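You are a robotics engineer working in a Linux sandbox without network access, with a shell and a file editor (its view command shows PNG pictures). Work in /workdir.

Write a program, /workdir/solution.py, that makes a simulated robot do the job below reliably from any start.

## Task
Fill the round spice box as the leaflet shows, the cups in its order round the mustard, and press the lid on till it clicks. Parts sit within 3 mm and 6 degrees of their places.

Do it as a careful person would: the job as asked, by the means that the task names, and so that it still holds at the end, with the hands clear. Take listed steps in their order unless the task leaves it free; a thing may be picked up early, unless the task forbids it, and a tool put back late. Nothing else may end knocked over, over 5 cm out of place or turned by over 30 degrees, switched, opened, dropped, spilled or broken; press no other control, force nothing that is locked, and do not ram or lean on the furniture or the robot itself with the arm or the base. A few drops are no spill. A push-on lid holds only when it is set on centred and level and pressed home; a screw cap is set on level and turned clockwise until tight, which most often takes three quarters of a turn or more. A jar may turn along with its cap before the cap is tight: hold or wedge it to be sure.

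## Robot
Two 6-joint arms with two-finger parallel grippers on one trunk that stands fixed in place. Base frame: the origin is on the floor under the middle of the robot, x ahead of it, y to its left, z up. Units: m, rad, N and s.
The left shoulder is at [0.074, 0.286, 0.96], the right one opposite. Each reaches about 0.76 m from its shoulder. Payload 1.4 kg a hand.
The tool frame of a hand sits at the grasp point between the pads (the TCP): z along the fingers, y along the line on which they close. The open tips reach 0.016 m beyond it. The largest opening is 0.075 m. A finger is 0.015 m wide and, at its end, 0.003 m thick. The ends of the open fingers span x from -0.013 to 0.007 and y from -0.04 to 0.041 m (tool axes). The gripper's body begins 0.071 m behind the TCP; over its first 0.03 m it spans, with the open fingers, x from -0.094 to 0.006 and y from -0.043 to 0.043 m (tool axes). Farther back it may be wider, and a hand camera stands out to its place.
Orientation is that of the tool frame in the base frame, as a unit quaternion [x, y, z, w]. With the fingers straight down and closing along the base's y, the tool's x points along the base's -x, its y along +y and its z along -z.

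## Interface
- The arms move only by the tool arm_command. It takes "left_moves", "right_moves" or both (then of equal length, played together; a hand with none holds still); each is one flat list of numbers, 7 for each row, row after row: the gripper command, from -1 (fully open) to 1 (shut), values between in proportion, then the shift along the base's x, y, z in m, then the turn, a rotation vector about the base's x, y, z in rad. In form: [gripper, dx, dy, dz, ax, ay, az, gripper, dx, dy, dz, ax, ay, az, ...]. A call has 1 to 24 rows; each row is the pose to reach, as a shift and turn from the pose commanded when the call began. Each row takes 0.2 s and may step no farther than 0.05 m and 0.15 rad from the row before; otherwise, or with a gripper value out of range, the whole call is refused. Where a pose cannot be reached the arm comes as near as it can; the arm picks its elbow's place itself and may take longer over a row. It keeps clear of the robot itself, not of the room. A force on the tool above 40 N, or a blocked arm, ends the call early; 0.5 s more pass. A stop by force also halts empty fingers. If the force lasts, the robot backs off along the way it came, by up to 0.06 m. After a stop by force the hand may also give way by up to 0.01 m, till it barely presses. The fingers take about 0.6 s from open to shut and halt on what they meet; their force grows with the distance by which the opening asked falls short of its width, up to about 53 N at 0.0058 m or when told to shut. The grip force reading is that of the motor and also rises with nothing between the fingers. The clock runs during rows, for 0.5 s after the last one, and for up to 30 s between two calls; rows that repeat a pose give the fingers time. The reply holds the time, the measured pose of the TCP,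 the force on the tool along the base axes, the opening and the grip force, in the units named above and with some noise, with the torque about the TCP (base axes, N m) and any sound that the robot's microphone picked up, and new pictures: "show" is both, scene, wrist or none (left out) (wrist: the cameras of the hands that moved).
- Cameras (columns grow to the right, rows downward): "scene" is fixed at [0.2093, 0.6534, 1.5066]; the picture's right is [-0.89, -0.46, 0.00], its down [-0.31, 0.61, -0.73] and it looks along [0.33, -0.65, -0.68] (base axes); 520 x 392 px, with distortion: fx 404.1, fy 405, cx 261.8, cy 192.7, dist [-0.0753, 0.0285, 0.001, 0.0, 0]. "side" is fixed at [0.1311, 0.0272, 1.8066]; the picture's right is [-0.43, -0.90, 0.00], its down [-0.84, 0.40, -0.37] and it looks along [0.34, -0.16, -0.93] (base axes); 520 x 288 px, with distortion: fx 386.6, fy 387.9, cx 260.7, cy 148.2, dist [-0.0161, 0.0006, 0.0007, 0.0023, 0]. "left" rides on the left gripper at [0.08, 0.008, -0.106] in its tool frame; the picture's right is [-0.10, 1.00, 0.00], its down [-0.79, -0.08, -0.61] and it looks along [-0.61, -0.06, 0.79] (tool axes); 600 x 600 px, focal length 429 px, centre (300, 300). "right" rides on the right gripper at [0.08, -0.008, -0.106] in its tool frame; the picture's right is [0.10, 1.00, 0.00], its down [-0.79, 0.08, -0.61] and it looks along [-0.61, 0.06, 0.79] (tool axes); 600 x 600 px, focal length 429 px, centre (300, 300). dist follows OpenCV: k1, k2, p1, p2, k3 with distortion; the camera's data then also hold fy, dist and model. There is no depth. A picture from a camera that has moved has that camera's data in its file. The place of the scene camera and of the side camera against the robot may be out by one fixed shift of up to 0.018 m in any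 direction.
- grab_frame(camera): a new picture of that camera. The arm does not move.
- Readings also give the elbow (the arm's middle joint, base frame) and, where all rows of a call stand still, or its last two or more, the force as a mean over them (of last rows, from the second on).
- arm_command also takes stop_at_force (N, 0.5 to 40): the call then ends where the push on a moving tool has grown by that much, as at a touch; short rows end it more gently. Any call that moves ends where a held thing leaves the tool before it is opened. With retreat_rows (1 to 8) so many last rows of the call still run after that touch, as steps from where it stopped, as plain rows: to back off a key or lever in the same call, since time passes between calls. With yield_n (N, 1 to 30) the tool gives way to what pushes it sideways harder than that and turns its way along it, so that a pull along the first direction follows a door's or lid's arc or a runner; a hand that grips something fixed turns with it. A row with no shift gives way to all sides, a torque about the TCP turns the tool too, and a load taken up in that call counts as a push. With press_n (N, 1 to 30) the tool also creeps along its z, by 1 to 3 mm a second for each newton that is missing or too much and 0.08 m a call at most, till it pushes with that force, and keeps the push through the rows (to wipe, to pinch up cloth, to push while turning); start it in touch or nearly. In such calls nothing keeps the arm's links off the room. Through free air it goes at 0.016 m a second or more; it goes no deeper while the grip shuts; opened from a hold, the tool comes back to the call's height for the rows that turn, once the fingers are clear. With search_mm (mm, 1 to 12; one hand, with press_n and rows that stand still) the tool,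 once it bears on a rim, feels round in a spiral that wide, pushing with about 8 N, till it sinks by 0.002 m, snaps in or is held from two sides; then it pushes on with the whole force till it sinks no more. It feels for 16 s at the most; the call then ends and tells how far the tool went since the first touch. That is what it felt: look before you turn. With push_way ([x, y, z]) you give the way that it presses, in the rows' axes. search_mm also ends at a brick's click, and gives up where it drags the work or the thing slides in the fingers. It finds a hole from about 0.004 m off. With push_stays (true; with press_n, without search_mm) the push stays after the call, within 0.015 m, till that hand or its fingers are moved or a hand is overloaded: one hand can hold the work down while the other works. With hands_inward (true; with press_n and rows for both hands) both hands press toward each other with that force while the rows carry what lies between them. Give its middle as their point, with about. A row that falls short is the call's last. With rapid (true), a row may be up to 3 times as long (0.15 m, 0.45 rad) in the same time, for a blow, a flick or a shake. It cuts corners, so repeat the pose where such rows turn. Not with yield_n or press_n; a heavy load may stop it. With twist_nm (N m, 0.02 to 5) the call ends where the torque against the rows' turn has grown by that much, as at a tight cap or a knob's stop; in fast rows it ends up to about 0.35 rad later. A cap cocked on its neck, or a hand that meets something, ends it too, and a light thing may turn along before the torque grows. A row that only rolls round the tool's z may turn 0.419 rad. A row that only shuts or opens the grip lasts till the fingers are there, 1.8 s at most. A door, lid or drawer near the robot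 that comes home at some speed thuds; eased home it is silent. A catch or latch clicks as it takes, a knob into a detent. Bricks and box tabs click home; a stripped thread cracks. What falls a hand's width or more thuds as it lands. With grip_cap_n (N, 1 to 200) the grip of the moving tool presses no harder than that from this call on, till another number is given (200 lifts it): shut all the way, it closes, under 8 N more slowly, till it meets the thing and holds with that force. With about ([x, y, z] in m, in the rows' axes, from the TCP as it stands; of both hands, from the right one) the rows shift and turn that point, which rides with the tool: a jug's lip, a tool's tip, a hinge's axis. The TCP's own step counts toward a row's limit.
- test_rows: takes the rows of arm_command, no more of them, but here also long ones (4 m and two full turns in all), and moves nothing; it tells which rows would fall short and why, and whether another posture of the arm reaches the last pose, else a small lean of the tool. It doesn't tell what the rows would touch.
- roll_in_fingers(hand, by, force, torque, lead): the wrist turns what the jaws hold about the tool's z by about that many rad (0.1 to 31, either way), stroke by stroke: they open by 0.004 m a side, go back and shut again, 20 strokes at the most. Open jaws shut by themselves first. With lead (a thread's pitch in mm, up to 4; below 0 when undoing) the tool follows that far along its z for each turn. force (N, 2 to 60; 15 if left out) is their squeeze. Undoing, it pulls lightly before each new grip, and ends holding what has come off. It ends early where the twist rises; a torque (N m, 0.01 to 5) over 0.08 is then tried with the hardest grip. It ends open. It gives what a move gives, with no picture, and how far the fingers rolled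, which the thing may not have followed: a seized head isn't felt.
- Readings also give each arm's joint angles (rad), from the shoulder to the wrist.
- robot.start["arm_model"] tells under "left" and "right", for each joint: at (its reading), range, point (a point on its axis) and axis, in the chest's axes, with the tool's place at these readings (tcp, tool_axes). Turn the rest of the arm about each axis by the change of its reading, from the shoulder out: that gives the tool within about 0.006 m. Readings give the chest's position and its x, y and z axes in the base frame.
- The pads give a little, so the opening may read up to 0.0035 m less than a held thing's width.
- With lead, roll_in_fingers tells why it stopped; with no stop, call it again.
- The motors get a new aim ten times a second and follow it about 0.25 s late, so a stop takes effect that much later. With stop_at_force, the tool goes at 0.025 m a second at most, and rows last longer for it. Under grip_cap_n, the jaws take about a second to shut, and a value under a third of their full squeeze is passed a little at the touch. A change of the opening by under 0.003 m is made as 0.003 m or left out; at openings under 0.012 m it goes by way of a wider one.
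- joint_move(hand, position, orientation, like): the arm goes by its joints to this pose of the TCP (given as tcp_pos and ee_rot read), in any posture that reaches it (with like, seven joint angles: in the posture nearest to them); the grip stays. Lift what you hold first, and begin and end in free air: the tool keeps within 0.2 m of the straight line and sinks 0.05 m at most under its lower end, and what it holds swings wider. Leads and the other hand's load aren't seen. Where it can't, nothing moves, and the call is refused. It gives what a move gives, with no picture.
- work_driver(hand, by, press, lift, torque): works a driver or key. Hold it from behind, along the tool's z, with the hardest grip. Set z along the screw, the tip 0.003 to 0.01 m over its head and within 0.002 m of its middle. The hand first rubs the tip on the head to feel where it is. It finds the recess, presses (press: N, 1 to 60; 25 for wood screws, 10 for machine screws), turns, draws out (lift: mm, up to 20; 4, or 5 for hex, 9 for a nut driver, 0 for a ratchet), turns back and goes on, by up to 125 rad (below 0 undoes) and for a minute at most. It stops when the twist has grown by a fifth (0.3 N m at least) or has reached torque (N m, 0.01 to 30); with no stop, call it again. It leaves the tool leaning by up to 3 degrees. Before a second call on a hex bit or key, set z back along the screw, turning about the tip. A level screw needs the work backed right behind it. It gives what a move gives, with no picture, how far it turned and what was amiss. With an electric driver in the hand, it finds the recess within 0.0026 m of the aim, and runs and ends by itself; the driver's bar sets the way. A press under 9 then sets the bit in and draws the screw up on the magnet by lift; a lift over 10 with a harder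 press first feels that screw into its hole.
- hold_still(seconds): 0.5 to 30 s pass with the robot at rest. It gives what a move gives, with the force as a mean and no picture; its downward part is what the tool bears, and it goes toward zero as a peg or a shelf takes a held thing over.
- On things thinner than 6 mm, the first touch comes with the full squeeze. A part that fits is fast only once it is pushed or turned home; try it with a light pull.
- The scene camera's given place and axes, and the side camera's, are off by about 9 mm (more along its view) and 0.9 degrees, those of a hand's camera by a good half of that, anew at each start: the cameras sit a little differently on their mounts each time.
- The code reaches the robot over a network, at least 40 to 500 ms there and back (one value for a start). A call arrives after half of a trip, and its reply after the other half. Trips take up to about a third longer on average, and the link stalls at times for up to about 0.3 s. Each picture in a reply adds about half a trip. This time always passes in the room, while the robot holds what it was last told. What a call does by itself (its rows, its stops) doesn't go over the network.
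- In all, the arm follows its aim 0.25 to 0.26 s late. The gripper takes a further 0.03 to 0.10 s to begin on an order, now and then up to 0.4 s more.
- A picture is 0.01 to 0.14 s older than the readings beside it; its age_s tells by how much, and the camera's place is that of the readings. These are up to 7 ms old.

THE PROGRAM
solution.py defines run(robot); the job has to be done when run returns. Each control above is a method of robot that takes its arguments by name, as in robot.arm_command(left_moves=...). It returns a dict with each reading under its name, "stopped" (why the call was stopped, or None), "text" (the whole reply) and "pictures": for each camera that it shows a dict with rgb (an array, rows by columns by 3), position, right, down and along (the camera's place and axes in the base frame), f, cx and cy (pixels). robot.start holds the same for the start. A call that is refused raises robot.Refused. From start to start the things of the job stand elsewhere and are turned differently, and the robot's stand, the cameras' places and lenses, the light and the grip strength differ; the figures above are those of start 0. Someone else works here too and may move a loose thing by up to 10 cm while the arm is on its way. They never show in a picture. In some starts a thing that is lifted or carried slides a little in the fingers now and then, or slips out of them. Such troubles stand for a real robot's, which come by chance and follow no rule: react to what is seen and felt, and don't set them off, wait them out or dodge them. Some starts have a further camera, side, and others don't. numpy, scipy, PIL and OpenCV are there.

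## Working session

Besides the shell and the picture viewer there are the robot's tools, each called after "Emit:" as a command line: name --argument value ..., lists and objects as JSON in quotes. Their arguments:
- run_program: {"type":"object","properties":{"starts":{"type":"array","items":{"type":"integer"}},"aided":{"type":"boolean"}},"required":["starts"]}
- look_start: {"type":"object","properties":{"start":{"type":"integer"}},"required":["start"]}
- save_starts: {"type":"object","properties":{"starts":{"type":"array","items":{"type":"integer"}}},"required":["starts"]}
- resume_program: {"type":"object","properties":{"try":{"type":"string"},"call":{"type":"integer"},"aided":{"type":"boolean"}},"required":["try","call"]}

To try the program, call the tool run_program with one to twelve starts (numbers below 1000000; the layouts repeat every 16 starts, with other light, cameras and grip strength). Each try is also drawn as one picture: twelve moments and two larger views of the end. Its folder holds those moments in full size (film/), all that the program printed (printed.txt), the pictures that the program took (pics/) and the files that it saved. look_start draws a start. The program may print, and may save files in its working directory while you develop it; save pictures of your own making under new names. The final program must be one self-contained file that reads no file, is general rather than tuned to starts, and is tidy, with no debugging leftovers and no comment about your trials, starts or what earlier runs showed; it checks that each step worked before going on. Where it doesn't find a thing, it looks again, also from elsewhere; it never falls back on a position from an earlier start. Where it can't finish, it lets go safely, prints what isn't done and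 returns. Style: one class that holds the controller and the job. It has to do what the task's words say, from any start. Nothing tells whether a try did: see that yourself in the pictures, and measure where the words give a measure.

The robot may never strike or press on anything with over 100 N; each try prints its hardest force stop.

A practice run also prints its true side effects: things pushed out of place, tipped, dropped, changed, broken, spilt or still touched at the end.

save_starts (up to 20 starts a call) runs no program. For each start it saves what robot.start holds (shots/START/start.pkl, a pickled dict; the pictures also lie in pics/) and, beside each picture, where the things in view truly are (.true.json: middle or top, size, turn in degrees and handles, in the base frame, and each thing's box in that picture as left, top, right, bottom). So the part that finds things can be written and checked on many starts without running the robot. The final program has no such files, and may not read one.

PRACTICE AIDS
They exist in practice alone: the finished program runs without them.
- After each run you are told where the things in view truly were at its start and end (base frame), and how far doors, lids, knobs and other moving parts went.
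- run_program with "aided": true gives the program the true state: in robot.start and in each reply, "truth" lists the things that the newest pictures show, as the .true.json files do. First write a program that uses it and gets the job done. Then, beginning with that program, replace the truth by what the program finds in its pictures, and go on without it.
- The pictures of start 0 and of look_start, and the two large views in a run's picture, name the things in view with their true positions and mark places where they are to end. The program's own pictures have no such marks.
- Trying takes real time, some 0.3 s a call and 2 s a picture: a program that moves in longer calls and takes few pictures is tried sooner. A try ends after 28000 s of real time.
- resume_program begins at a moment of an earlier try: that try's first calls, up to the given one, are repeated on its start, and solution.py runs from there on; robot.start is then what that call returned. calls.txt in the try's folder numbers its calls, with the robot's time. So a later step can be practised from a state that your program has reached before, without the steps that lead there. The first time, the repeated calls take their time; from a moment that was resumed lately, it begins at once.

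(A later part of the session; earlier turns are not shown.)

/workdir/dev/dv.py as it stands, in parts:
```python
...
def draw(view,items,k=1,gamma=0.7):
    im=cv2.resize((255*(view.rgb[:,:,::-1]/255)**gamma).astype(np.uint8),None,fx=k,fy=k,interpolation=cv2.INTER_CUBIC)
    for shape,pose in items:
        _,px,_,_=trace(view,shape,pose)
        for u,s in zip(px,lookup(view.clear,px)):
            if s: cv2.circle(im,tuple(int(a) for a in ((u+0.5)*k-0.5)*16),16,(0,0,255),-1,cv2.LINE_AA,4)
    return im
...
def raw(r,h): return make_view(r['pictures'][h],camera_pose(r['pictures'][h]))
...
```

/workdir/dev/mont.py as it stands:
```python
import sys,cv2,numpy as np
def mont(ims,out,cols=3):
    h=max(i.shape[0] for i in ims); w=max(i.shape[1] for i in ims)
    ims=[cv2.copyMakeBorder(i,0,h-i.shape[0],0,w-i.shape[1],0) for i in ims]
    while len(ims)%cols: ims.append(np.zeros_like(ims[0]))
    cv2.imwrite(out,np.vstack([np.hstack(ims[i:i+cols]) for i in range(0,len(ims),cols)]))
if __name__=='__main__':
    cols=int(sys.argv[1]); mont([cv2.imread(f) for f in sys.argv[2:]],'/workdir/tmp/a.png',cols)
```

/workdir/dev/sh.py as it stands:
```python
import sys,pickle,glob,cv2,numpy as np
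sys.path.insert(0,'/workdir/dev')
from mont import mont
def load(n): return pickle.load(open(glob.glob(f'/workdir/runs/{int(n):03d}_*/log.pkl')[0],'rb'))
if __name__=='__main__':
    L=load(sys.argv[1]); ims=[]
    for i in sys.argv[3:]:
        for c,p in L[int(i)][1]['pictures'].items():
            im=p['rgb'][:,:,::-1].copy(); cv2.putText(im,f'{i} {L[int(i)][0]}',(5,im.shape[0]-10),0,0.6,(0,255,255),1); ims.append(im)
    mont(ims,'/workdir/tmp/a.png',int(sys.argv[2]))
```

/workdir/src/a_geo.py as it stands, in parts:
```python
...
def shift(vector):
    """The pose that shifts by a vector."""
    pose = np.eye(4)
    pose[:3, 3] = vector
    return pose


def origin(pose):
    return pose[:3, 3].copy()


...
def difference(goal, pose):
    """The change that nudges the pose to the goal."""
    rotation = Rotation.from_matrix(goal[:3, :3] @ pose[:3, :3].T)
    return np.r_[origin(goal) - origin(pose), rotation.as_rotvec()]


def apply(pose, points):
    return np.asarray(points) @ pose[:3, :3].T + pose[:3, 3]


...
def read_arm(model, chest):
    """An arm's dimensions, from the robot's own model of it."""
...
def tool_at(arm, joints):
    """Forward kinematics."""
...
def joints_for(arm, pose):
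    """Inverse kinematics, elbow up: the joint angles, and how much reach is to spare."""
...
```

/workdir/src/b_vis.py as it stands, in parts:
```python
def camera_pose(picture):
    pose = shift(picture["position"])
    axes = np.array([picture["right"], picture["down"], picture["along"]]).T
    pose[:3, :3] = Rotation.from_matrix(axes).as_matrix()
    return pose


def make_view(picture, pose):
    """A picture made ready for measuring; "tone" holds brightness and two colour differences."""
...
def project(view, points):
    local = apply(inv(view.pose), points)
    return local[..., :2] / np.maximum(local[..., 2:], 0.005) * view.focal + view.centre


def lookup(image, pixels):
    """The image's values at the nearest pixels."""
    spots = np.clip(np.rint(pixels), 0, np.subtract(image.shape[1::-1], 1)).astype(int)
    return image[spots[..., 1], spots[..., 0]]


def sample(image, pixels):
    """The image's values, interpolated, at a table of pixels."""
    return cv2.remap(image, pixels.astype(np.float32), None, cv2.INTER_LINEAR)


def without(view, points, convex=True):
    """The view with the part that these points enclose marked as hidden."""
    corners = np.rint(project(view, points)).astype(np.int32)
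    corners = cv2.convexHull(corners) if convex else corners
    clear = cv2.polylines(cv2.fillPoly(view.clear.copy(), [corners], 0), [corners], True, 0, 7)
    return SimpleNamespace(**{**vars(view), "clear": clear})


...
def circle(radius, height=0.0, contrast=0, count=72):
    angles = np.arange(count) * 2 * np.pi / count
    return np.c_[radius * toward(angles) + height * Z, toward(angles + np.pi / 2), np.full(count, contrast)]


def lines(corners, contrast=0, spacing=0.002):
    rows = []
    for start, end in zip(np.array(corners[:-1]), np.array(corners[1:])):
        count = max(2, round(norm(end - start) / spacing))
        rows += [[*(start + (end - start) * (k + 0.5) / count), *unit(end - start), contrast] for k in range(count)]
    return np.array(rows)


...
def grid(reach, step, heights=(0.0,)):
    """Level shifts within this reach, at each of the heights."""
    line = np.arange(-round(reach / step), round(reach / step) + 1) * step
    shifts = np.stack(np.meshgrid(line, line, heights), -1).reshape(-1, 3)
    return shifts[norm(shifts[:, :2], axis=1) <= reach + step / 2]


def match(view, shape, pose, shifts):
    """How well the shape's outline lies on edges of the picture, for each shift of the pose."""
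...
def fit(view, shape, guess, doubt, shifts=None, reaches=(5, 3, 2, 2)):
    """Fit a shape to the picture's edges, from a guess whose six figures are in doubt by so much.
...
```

View /workdir/tmp/a.png

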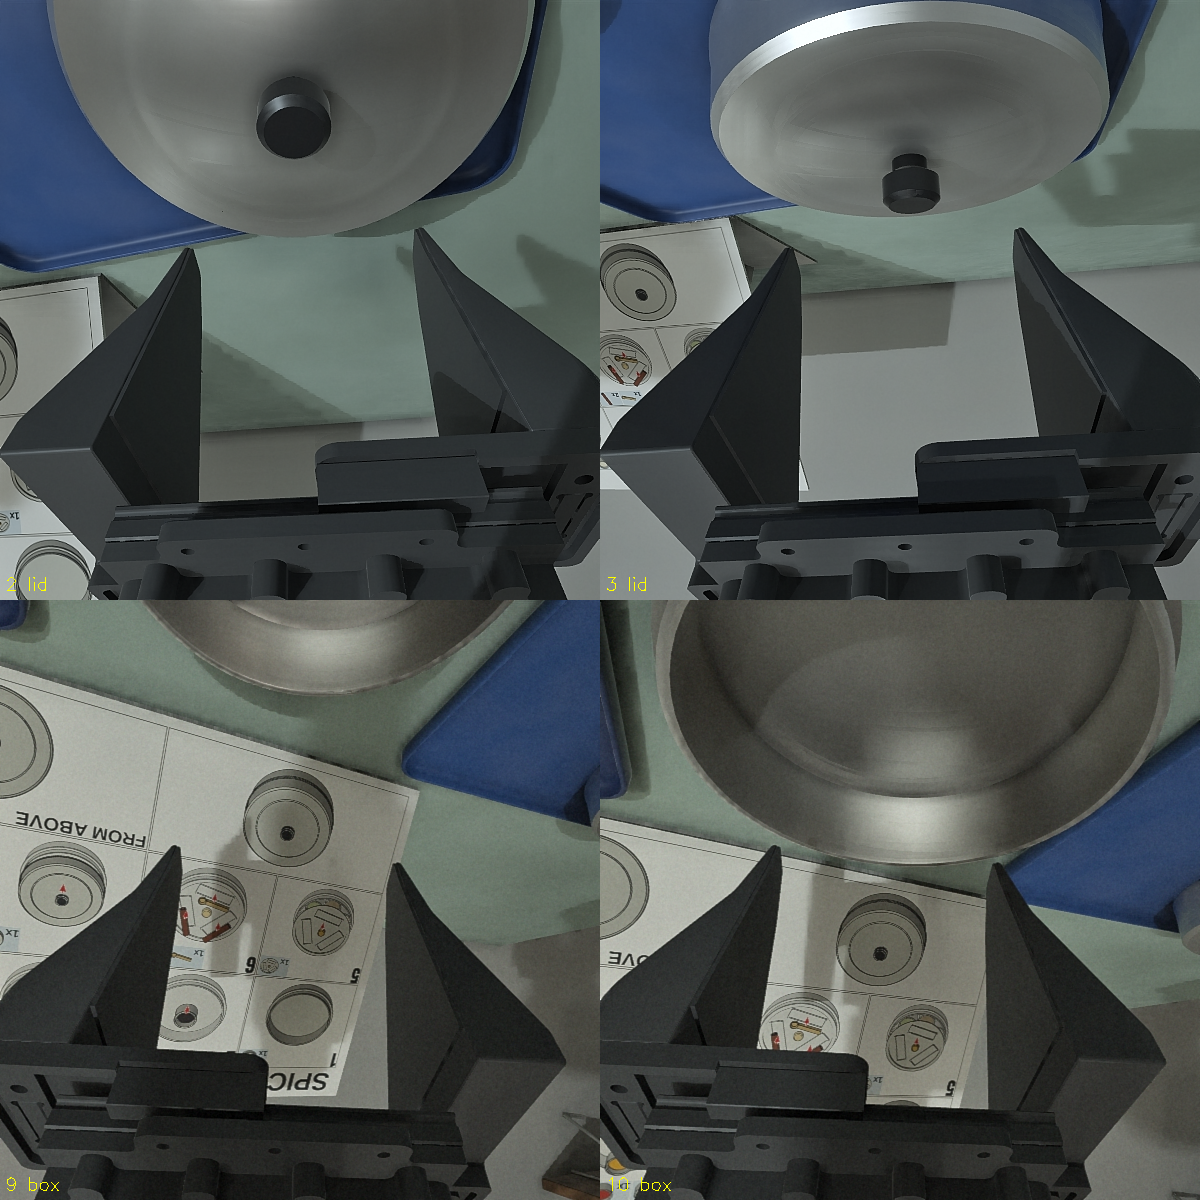

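```bash
cd /workdir; python3 dev/sh.py 7 3 3 11 13 17 25 133 137 193 199
```

```text
(no output)
```

View /workdir/tmp/a.png

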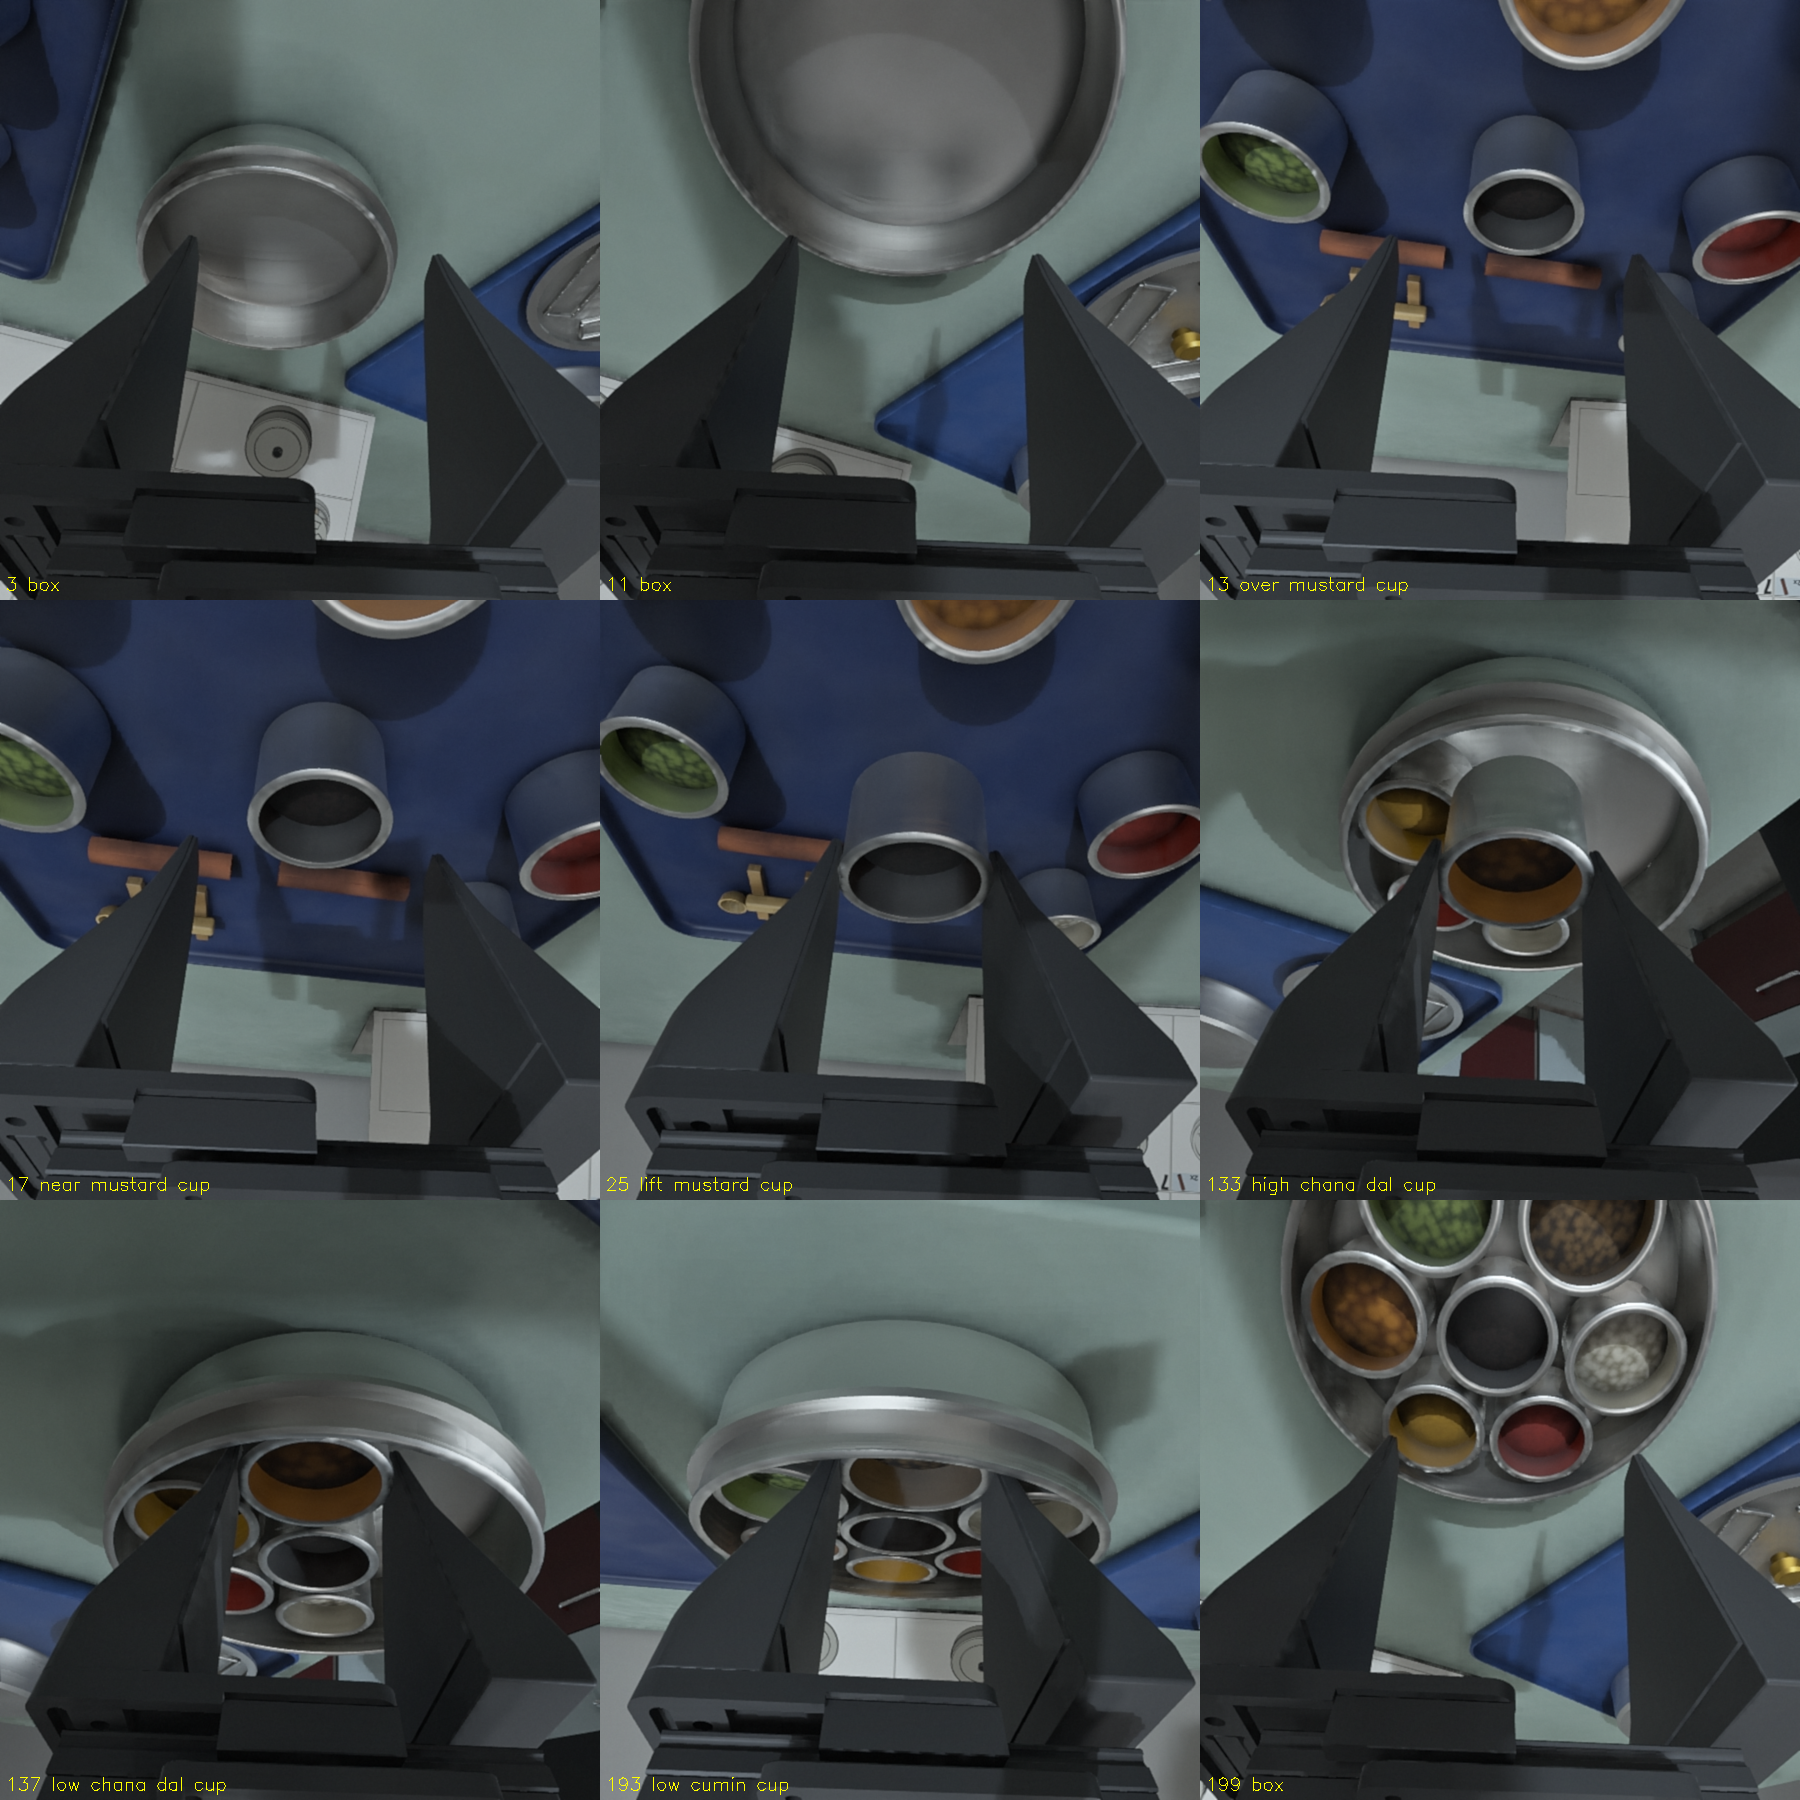

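```bash
cd /workdir; cat > tmp/t1.py <<'E'
import sys; sys.path.insert(0,'dev')
from dv import *
L=load(7); st=L[0][1]; h='right'
arm=read_arm(st['arm_model'][h],np.array(st['chest position']))
print(arm.sign,arm.zero,arm.upper,arm.fore,arm.link,arm.wrist)
def P(p,q):
    T=shift(p); T[:3,:3]=Rotation.from_quat(q).as_matrix(); return T
rows=[]; E=[]
for tag,r in L:
    if 'cmd' not in r or r['cmd'][0]!=h: continue
    T=P(r[h+'_tcp_pos'],r[h+'_ee_rot']); q=joints_for(arm,T)[0]; qr=np.array(r[h+'_joint angles'])[JOINTS]
    qc=joints_for(arm,P(*r['cmd'][1:]))[0]
    E.append(np.r_[q-qr,difference(tool_at(arm,q),T)]*1000)
    rows.append((tag,qc,q,qr))
E=np.array(E); print(E.mean(0),E.std(0))
for i in list(range(8,62)):
    print(i,rows[i][0][:8].ljust(8),'dcmd',((rows[i][1]-rows[i-1][1])*1000).round().astype(int).tolist(),'dq',((rows[i][2]-rows[i-1][2])*1000).round().astype(int).tolist(),'lag',((rows[i][1]-rows[i][2])*1000).round().astype(int).tolist())
E
python3 tmp/t1.py
```

```text
[ 1.  1.  1.  1. -1.  1.] [ 0.   -0.    0.24 -0.24  1.57 -0.  ] 0.2639716083218041 0.25223382009556133 0.07395714223327882 [-0.04 -0.   -0.17]
[ 0.26  0.65 -0.98  0.25 -0.02  0.11  0.01  0.01  0.08 -0.01 -0.01 -0.  ] [0.64 2.25 4.29 2.64 1.14 1.06 0.02 0.02 0.01 0.01 0.02 0.01]
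8          dcmd [-103, 734, -1405, 1001, -116, -171] dq [-87, 703, -1408, 939, -99, -140] lag [-17, 25, 0, 65, -23, -31]
9 box      dcmd [0, 0, 0, 0, 0, 0] dq [-1, -1, 0, -2, -1, 1] lag [-16, 26, 0, 67, -22, -32]
10          dcmd [-634, -669, 1309, -901, 0, -156] dq [-658, -746, 1513, -1000, -17, -182] lag [8, 103, -204, 166, -5, -7]
11 over mus dcmd [0, 0, 0, 0, 0, 0] dq [-3, 2, -1, 1, -3, 0] lag [11, 102, -203, 165, -3, -6]
12          dcmd [0, 49, 47, -96, 0, 0] dq [1, 48, 43, -101, 2, 0] lag [10, 103, -198, 169, -5, -7]
13          dcmd [11, 52, -103, 51, 3, 10] dq [8, 44, -84, 36, 1, 8] lag [13, 111, -217, 184, -3, -4]
14          dcmd [3, 0, -1, 1, 1, 3] dq [3, 2, -9, 7, -1, 5] lag [13, 109, -209, 179, -2, -6]
15 near mus dcmd [0, 0, 0, 0, 0, 0] dq [0, 0, 1, -1, 0, 0] lag [13, 109, -211, 180, -2, -6]
16          dcmd [-14, -12, 129, -117, -4, -13] dq [-8, 1, 105, -102, -1, -8] lag [8, 96, -187, 165, -4, -11]
17          dcmd [8, 47, -91, 44, 2, 7] dq [5, 39, -69, 30, -1, 1] lag [10, 103, -209, 179, -2, -5]
18          dcmd [2, 4, -13, 9, 1, 2] dq [1, 4, -11, 4, 3, 3] lag [11, 103, -211, 185, -4, -6]
19          dcmd [2, -4, 6, -2, 0, 2] dq [1, -1, 0, 1, -2, 1] lag [12, 100, -204, 182, -2, -6]
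20          dcmd [0, 0, 0, 0, 0, 0] dq [-1, 0, 6, -2, -2, 4] lag [12, 100, -210, 184, 0, -9]
21 grip mus dcmd [0, 0, 0, 0, 0, 0] dq [3, 1, -3, 2, 1, 1] lag [9, 100, -207, 181, -1, -10]
22          dcmd [-12, -143, 17, 126, -3, -11] dq [-8, -138, 15, 138, 0, -12] lag [6, 95, -205, 169, -4, -9]
23 lift mus dcmd [0, 0, 0, 0, 0, 0] dq [-5, -2, -2, 4, -3, -4] lag [10, 97, -203, 166, -1, -5]
24          dcmd [657, 158, -271, 115, 24, 89] dq [679, 129, -228, 86, 33, 111] lag [-12, 126, -246, 194, -10, -27]
25 above mu dcmd [0, 0, 0, 0, 0, 0] dq [0, 5, -8, 10, 2, 2] lag [-12, 122, -239, 183, -11, -30]
26 high mus dcmd [-12, 72, -130, 57, -3, -11] dq [-5, 62, -106, 44, 0, -5] lag [-19, 132, -263, 196, -15, -36]
27 high mus dcmd [-7, -2, 3, -2, -2, -7] dq [-9, 1, 2, -1, -4, -12] lag [-17, 129, -261, 196, -12, -31]
28 mid must dcmd [0, 29, 53, -82, 0, 0] dq [-2, 30, 45, -80, -1, -1] lag [-15, 128, -253, 194, -12, -30]
29 mid must dcmd [3, 3, 6, -10, 1, 3] dq [0, 8, -2, -6, 2, -2] lag [-12, 123, -245, 190, -12, -25]
30 low must dcmd [4, 28, 40, -68, 1, 4] dq [6, 33, 37, -70, 0, 6] lag [-14, 118, -242, 193, -11, -27]
31 low must dcmd [2, 3, -5, 2, 0, 2] dq [3, 3, -3, 0, 1, 5] lag [-15, 118, -245, 196, -12, -30]
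32          dcmd [0, 0, 0, 0, 0, 0] dq [-3, 0, -1, 2, 0, 0] lag [-13, 118, -243, 194, -12, -30]
33 open mus dcmd [0, 0, 0, 0, 0, 0] dq [0, 0, 0, 0, 0, 0] lag [-13, 118, -243, 194, -12, -31]
34          dcmd [0, -64, -88, 152, 0, 0] dq [0, -67, -70, 145, 3, 0] lag [-13, 121, -261, 200, -15, -31]
35 done mus dcmd [0, 0, 0, 0, 0, 0] dq [0, 0, 0, 0, 0, 0] lag [-13, 121, -261, 201, -15, -31]
36          dcmd [-465, 264, -481, 216, -21, -79] dq [-483, 166, -309, 126, -35, -97] lag [5, 220, -433, 291, -2, -12]
37 over ura dcmd [0, 0, 0, 0, 0, 0] dq [0, 0, -4, 4, 2, 2] lag [4, 220, -429, 288, -4, -14]
38          dcmd [0, 10, 100, -110, 0, 0] dq [2, 43, 41, -76, 1, 0] lag [3, 186, -370, 254, -5, -14]
39          dcmd [3, 187, -376, 189, 1, 3] dq [3, 74, -141, 63, 1, 3] lag [3, 299, -605, 380, -6, -13]
40          dcmd [1, 21, -46, 25, 0, 1] dq [-2, 6, -14, 6, -2, -2] lag [5, 314, -637, 400, -3, -11]
41 near ura dcmd [0, 0, 0, 0, 0, 0] dq [0, 0, 0, 0, 0, 0] lag [5, 313, -637, 400, -3, -11]
42          dcmd [-4, -188, 468, -280, -1, -4] dq [-2, -32, 177, -128, 0, 0] lag [4, 158, -347, 248, -4, -15]
43          dcmd [4, 166, -362, 196, 1, 4] dq [4, 51, -160, 88, 1, 2] lag [3, 273, -549, 356, -5, -13]
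44          dcmd [0, -39, 109, -70, 0, 0] dq [-2, -2, 24, -21, -3, -1] lag [5, 236, -465, 307, -2, -12]
45          dcmd [1, -6, 21, -16, 0, 1] dq [2, 6, 17, -12, 3, 2] lag [4, 224, -460, 303, -5, -12]
46          dcmd [0, 0, 0, 0, 0, 0] dq [-2, -4, 12, -14, -1, 2] lag [7, 229, -472, 317, -3, -14]
47 grip ura dcmd [0, 0, 0, 0, 0, 0] dq [3, 2, -2, 2, 3, 3] lag [3, 227, -470, 315, -6, -17]
48          dcmd [-5, -149, 63, 86, -1, -5] dq [-5, -135, 37, 108, -5, -6] lag [3, 213, -444, 293, -2, -16]
49 lift ura dcmd [0, 0, 0, 0, 0, 0] dq [3, 0, -1, 2, -1, 1] lag [1, 213, -443, 291, -1, -17]
50          dcmd [571, -224, 416, -46, -235, -1108] dq [565, -114, 176, 111, -294, -1103] lag [6, 103, -202, 134, 57, -22]
51 above ur dcmd [0, 0, 0, 0, 0, 0] dq [-4, 6, -2, 1, -4, -3] lag [10, 97, -201, 133, 61, -18]
52 high ura dcmd [-21, 68, -114, 51, -2, -21] dq [-11, 53, -89, 38, 2, -17] lag [1, 112, -225, 146, 57, -22]
53 high ura dcmd [-8, 1, 6, -5, -1, -8] dq [-10, 3, -1, 0, -1, -7] lag [3, 110, -218, 140, 58, -23]
54 mid urad dcmd [-1, 20, 74, -95, 0, -1] dq [1, 31, 60, -91, 0, 1] lag [1, 99, -204, 137, 58, -24]
55 mid urad dcmd [2, 2, -4, 1, 0, 2] dq [0, 6, -7, 5, -4, -5] lag [4, 95, -200, 134, 62, -17]
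56 low urad dcmd [2, 27, 30, -58, 0, 2] dq [-3, 24, 28, -60, -1, 3] lag [9, 98, -198, 137, 63, -18]
57 low urad dcmd [2, 1, 15, -16, 0, 2] dq [3, 3, 11, -13, -1, 2] lag [8, 95, -194, 133, 65, -17]
58          dcmd [0, 0, 0, 0, 0, 0] dq [-1, -3, 4, -6, 2, 2] lag [8, 98, -198, 138, 64, -19]
59 open ura dcmd [0, 0, 0, 0, 0, 0] dq [0, 0, 0, 0, 0, 0] lag [8, 98, -198, 138, 64, -19]
60          dcmd [0, -55, -98, 153, 0, 0] dq [-1, -57, -69, 140, -2, -3] lag [9, 100, -227, 152, 66, -16]
61 done ura dcmd [0, 0, 0, 0, 0, 0] dq [-1, -2, 5, -5, -1, 1] lag [10, 102, -232, 157, 66, -17]
```

```bash
cd /workdir; df -h . | tail -1; cat > tmp/t2.py <<'E'
import sys; sys.path.insert(0,'dev')
from dv import *
L=load(7)
ims=[]
for i,box in ((193,(60,100,330,370)),(137,(300,100,570,370)),(11,(300,30,570,300)),(199,(300,50,570,320))):
    v=raw(L[i][1],'right'); im=L[i][1]['pictures']['right']['rgb'][box[1]:box[3],box[0]:box[2],::-1]
    ims.append(cv2.resize((255*(im/255)**0.8).astype(np.uint8),None,fx=2.4,fy=2.4,interpolation=cv2.INTER_CUBIC))
mont(ims,'tmp/a.png',2)
E
python3 tmp/t2.py
```

```text
/dev/vda        252G  1.8G   80G   3% /
```

View /workdir/tmp/a.png

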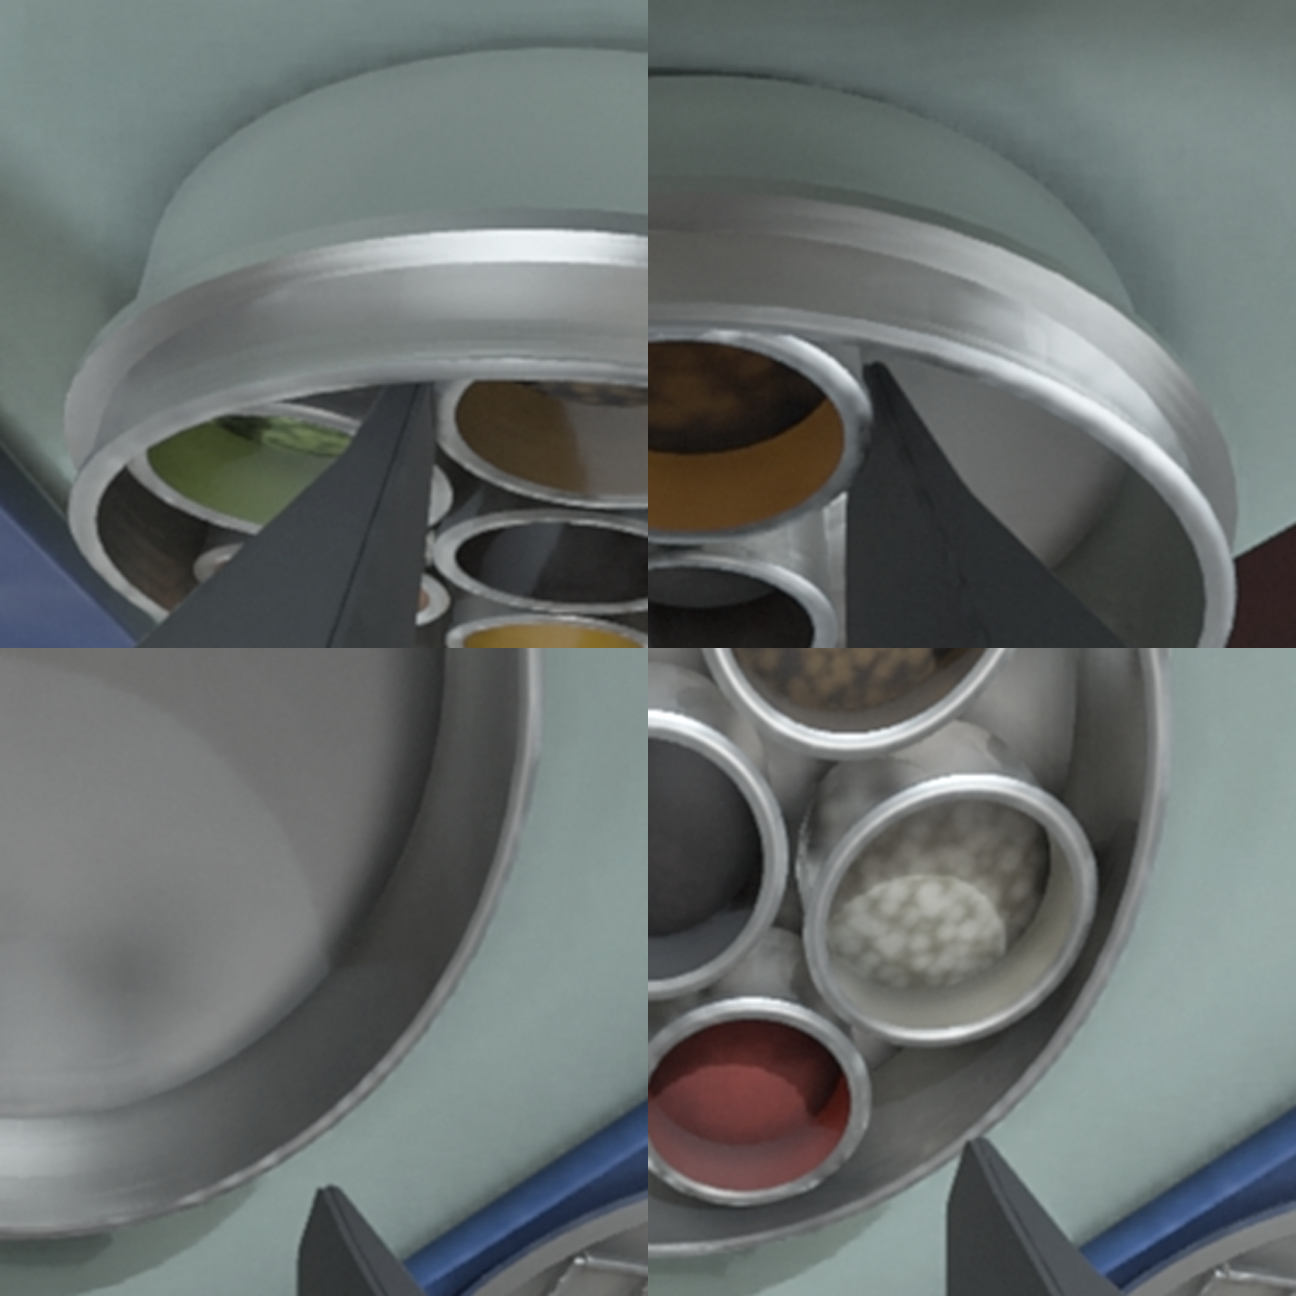

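```bash
cd /workdir; cat > src/b2_shapes.py <<'E'


def finger_corners(opening, side, corners=FINGER_OUTLINE):
    return (corners + Y * opening / 2) * (1, side, 1)


def fingers_shape(opening):
    return lambda eye: np.vstack([lines(finger_corners(opening, side)) for side in (1, -1)])


def cup_shape(eye):
    return np.vstack([circle(CUP_RADIUS, -0.0006, 1), circle(CUP_INSIDE, -0.0006, -1)])


def spot_cups(view, height):
    """Guesses at the poses of cups: bright rings near this height, the plainest first."""
    eye = origin(view.pose)
    ray = view.pose[:3, :3] @ (0, -0.2, 1)
    line = np.arange(-300, 301) * 0.001
    plane = eye + ray * (height - eye[2]) / ray[2] + np.stack(np.meshgrid(line, line, 0), -1)[:, :, 0]
    pixels = project(view, plane)
    bright = np.log(sample(view.tone, pixels)[..., 0] + 20)
    ridge = np.tanh((bright - cv2.GaussianBlur(bright, (0, 0), 3)) / 0.05) * lookup(view.clear, pixels)
    scales = np.exp(np.linspace(-0.24, 0.24, 13))
    distance = np.hypot(*np.mgrid[-32:33, -32:33])
    rings = [np.exp(-(distance - 500 * (CUP_RADIUS + CUP_INSIDE) * scale) ** 2) for scale in scales]
    scores = np.array([cv2.filter2D(ridge, -1, ring / ring.sum()) for ring in rings])
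    best = scores.max(0)
    spots = np.argwhere((best > 0.5) & (best == cv2.dilate(best, np.ones((41, 41)))))
    return [shift(eye + (plane[row, column] - eye) / scales[scores[:, row, column].argmax()])
            for row, column in sorted(spots, key=lambda spot: -best[tuple(spot)])]
E
mv src/b_vis.py src/b1_vis.py
cat >> dev/dv.py <<'E'
def P(r,h):
    T=shift(r[h+'_tcp_pos']); T[:3,:3]=Rotation.from_quat(r[h+'_ee_rot']).as_matrix(); return T
def mask(v,T,op):
    for side in (1,-1): v=without(v,apply(T,finger_corners(op,side,np.r_[FINGER_OUTLINE,FINGER_ROOT])),False)
    v.clear[440:]=0
    return v
E
cat > tmp/t3.py <<'E'
import sys,time; sys.path.insert(0,'dev')
from dv import *
L=load(5); st=L[0][1]; h='right'
ims=[]; F=[]
mount=inv(P(st,h))@camera_pose(st['pictures'][h]); print(mount[:3,3]*1000)
V=[make_view(L[i][1]['pictures'][h],mount) for i in range(2,24)]
t=time.time()
sh=grid(0.02,0.001,np.arange(-0.016,0.0161,0.002)); sh=sh@mount[:3,:3].T; fs=fingers_shape(0.075)
sc=sum(match(v,fs,np.eye(4),sh) for v in V[::4]); g=shift(sh[sc.argmax()]); print(origin(g)*1000,sc.max()/6,time.time()-t)
for v in V:
    f=fit(v,fs,g,[.003]*3+[.002]*3); F.append(np.r_[difference(f.pose,np.eye(4))*1000,f.support])
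F=np.array(F); print(np.median(F,0),F.std(0))
mount=shift(-np.median(F,0)[:3]/1000)@mount
for i in range(2,24):
    r=L[i][1]; T=P(r,h); v=mask(make_view(r['pictures'][h],T@mount),T,r[h+'_opening'])
    t=time.time(); G=spot_cups(v,0.78); t=time.time()-t
    fs=[fit(v,cup_shape,g,[.01,.01,.01,.05,.05,.001]) for g in G]
    print(i,round(t,2),' | '.join('%s %.2f %.2f'%((origin(f.pose)*1000).round().astype(int),f.seen,f.support) for f in fs))
    if i in (2,5,9,13,17,21): 
        im=draw(v,[(cup_shape,f.pose) for f in fs]); im[v.clear==0]//=2; ims.append(im)
mont(ims,'tmp/a.png',3)
E
python3 tmp/t3.py
```

```text
[  80.02   -6.73 -105.35]
[ 4.6   5.58 -1.94] 0.7318954346736435 3.0164167881011963
[ 4.68  5.62 -1.75  2.87  0.33 -2.06  0.82] [0.06 0.02 0.07 0.17 0.13 0.17 0.05]
2 0.33 [ 491 -282  777] 1.00 1.00 | [ 488 -381  776] 1.00 0.98 | [ 407 -279  779] 1.00 0.99 | [ 494 -182  779] 0.96 0.95 | [ 410 -180  781] 0.85 0.97 | [ 403 -378  778] 0.77 0.99 | [ 583 -184  775] 0.60 0.92
3 0.34 [ 485 -381  782] 1.00 0.99 | [ 490 -282  781] 1.00 0.98 | [ 494 -183  782] 0.97 0.96 | [ 410 -180  785] 1.00 0.79 | [ 405 -279  784] 0.92 0.86 | [ 402 -378  782] 0.63 1.00 | [ 583 -184  774] 0.60 0.94
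4 0.33 [ 491 -280  780] 1.00 1.00 | [ 404 -377  780] 1.00 0.97 | [ 494 -182  781] 1.00 0.99 | [ 407 -278  781] 1.00 0.99 | [ 488 -379  780] 0.80 0.98 | [ 582 -184  777] 0.81 0.74 | [ 628 -369  724] 1.00 0.28 | [ 477 -541  755] 1.00 0.35 | [ 411 -179  781] 0.58 0.99
5 0.31 [ 492 -282  780] 1.00 1.00 | [ 404 -378  780] 1.00 0.98 | [ 407 -279  781] 1.00 0.98 | [ 495 -183  781] 1.00 1.00 | [ 579 -187  780] 0.99 0.76 | [ 488 -381  779] 0.71 0.99 | [ 624 -367  728] 1.00 0.33 | [ 478 -546  753] 0.91 0.29 | [ 596 -185  731] 1.00 0.37
6 0.3 [ 491 -282  782] 1.00 0.97 | [ 487 -380  782] 1.00 0.99 | [ 495 -183  782] 1.00 0.98 | [ 579 -186  780] 1.00 0.84 | [ 407 -278  783] 1.00 0.80 | [ 403 -378  782] 0.93 0.95 | [ 619 -371  723] 1.00 0.35 | [ 668 -382  706] 1.00 0.30 | [ 316 -318  701] 0.95 0.12
7 0.3 [ 488 -381  780] 1.00 0.96 | [ 492 -282  781] 1.00 0.99 | [ 408 -278  782] 1.00 0.93 | [ 496 -183  781] 0.95 1.00 | [ 581 -186  779] 0.83 0.88 | [ 404 -378  781] 0.75 0.94 | [ 576 -330  778] 1.00 0.34 | [ 327 -301  775] 0.88 0.08 | [ 317 -383  710] 1.00 0.13
8 0.31 [ 488 -380  783] 1.00 0.90 | [ 493 -281  783] 1.00 0.88 | [ 409 -278  783] 1.00 0.76 | [ 583 -186  777] 0.60 0.98 | [ 404 -379  779] 0.59 0.93 | [ 282 -238  733] 0.94 0.11 | [ 660 -372  706] 1.00 0.24 | [ 318 -225  721] 1.00 0.12
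9 0.29 [ 494 -282  781] 1.00 0.98 | [ 489 -381  782] 1.00 0.88 | [ 409 -279  784] 1.00 0.78 | [ 404 -382  773] 0.56 0.79 | [ 661 -368  707] 1.00 0.22 | [ 271 -313  716] 1.00 0.21 | [ 590 -183  762] 0.49 0.92
10 0.33 [ 495 -181  781] 1.00 0.99 | [ 491 -280  781] 1.00 0.99 | [ 403 -376  782] 1.00 0.90 | [ 407 -277  783] 1.00 0.98 | [ 578 -184  780] 1.00 0.81 | [ 486 -378  783] 0.78 0.99 | [ 621 -363  725] 1.00 0.32 | [ 671 -371  710] 1.00 0.32 | [ 324 -333  793] 0.87 0.08
11 0.29 [ 491 -280  782] 1.00 0.99 | [ 494 -182  781] 1.00 0.99 | [ 403 -377  782] 1.00 0.91 | [ 407 -278  783] 1.00 0.95 | [ 579 -184  780] 1.00 0.81 | [ 487 -378  782] 0.67 0.93 | [ 617 -363  733] 1.00 0.36 | [ 665 -373  719] 1.00 0.30 | [ 317 -392  712] 0.89 0.12 | [ 591 -185  730] 1.00 0.36 | [ 664 -205  790] 0.88 0.10
12 0.34 [ 490 -281  780] 1.00 1.00 | [ 487 -380  780] 1.00 0.99 | [ 409 -180  783] 1.00 0.95 | [ 406 -278  782] 1.00 0.98 | [ 403 -377  781] 0.92 0.99 | [ 494 -182  781] 0.88 0.99 | [ 582 -184  775] 0.72 0.83 | [ 430 -487  713] 0.86 0.07 | [ 478 -108  773] 0.94 0.15
13 0.31 [ 494 -183  782] 0.98 0.99 | [ 490 -282  781] 1.00 1.00 | [ 486 -381  781] 1.00 0.99 | [ 409 -180  784] 1.00 0.83 | [ 406 -279  783] 1.00 0.99 | [ 401 -378  782] 0.72 0.98 | [ 582 -185  775] 0.68 0.89
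14 0.3 [ 493 -185  780] 1.00 1.00 | [ 406 -280  781] 1.00 0.97 | [ 490 -283  779] 1.00 0.99 | [ 409 -182  783] 1.00 0.87 | [ 486 -383  778] 1.00 0.99 | [ 576 -188  779] 1.00 0.86 | [ 624 -354  719] 1.00 0.31
15 0.3 [ 493 -184  781] 1.00 1.00 | [ 490 -283  779] 1.00 0.99 | [ 406 -280  782] 1.00 0.96 | [ 487 -382  777] 1.00 0.99 | [ 579 -186  777] 1.00 0.84 | [ 409 -182  784] 1.00 0.96 | [ 620 -349  726] 1.00 0.30 | [ 495 -381  733] 1.00 0.38
16 0.3 [ 490 -282  780] 1.00 0.93 | [ 406 -280  783] 1.00 0.73 | [ 493 -184  781] 1.00 0.89 | [ 577 -186  778] 1.00 0.78 | [ 409 -181  784] 0.80 0.97 | [ 611 -348  734] 0.94 0.28 | [ 488 -380  776] 0.60 0.96 | [ 339 -279  749] 0.88 0.13 | [ 319 -122  723] 1.00 0.16
17 0.31 [ 493 -185  782] 1.00 1.00 | [ 489 -283  780] 1.00 0.96 | [ 576 -188  780] 0.98 0.85 | [ 405 -280  782] 1.00 0.68 | [ 409 -182  784] 0.78 0.94 | [ 575 -353  783] 1.00 0.21 | [ 346 -302  799] 0.94 0.12 | [ 488 -381  773] 0.53 0.97 | [ 644 -359  736] 0.97 0.21 | [ 565 -396  784] 0.85 0.17 | [ 315 -206  703] 1.00 0.13 | [ 504 -374  799] 0.84 0.32
18 0.28 [ 490 -286  782] 1.00 0.94 | [ 409 -183  782] 1.00 0.84 | [ 493 -187  782] 1.00 0.91 | [ 405 -282  781] 1.00 0.51 | [ 584 -183  766] 0.56 0.81 | [ 311 -324  735] 1.00 0.11
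19 0.32 [ 494 -186  781] 1.00 1.00 | [ 490 -286  782] 1.00 0.85 | [ 410 -183  784] 1.00 0.98 | [ 405 -281  780] 1.00 0.57 | [ 584 -323  708] 0.95 0.20 | [ 585 -178  764] 0.55 0.82 | [ 327 -351  727] 0.94 0.07
20 0.3 [ 493 -184  782] 1.00 0.99 | [ 490 -283  780] 1.00 0.97 | [ 486 -382  780] 1.00 0.99 | [ 577 -188  780] 1.00 0.83 | [ 406 -280  782] 1.00 0.78 | [ 409 -181  784] 0.86 0.94 | [ 321 -246  706] 0.93 0.16 | [ 568 -350  788] 1.00 0.26 | [ 323 -209  704] 1.00 0.12 | [ 667 -355  711] 1.00 0.26
21 0.32 [ 490 -283  779] 1.00 0.97 | [ 406 -281  783] 1.00 0.81 | [ 487 -382  778] 1.00 0.99 | [ 493 -186  782] 1.00 0.93 | [ 409 -183  785] 1.00 0.93 | [ 577 -188  779] 1.00 0.79 | [ 615 -346  727] 1.00 0.31 | [ 325 -248  753] 0.90 0.09
22 0.39 [ 487 -380  778] 1.00 0.98 | [ 491 -281  779] 1.00 1.00 | [ 406 -279  781] 0.94 0.99 | [ 409 -180  782] 0.90 0.99 | [ 494 -182  780] 0.87 0.96 | [ 404 -379  778] 0.60 1.00 | [ 592 -181  768] 0.60 0.89
23 0.29 [ 490 -283  782] 1.00 1.00 | [ 486 -381  782] 1.00 0.99 | [ 410 -180  784] 1.00 0.86 | [ 494 -183  782] 0.84 1.00 | [ 406 -279  783] 0.74 0.98 | [ 588 -183  767] 0.52 0.88 | [ 402 -380  779] 0.51 0.97
```

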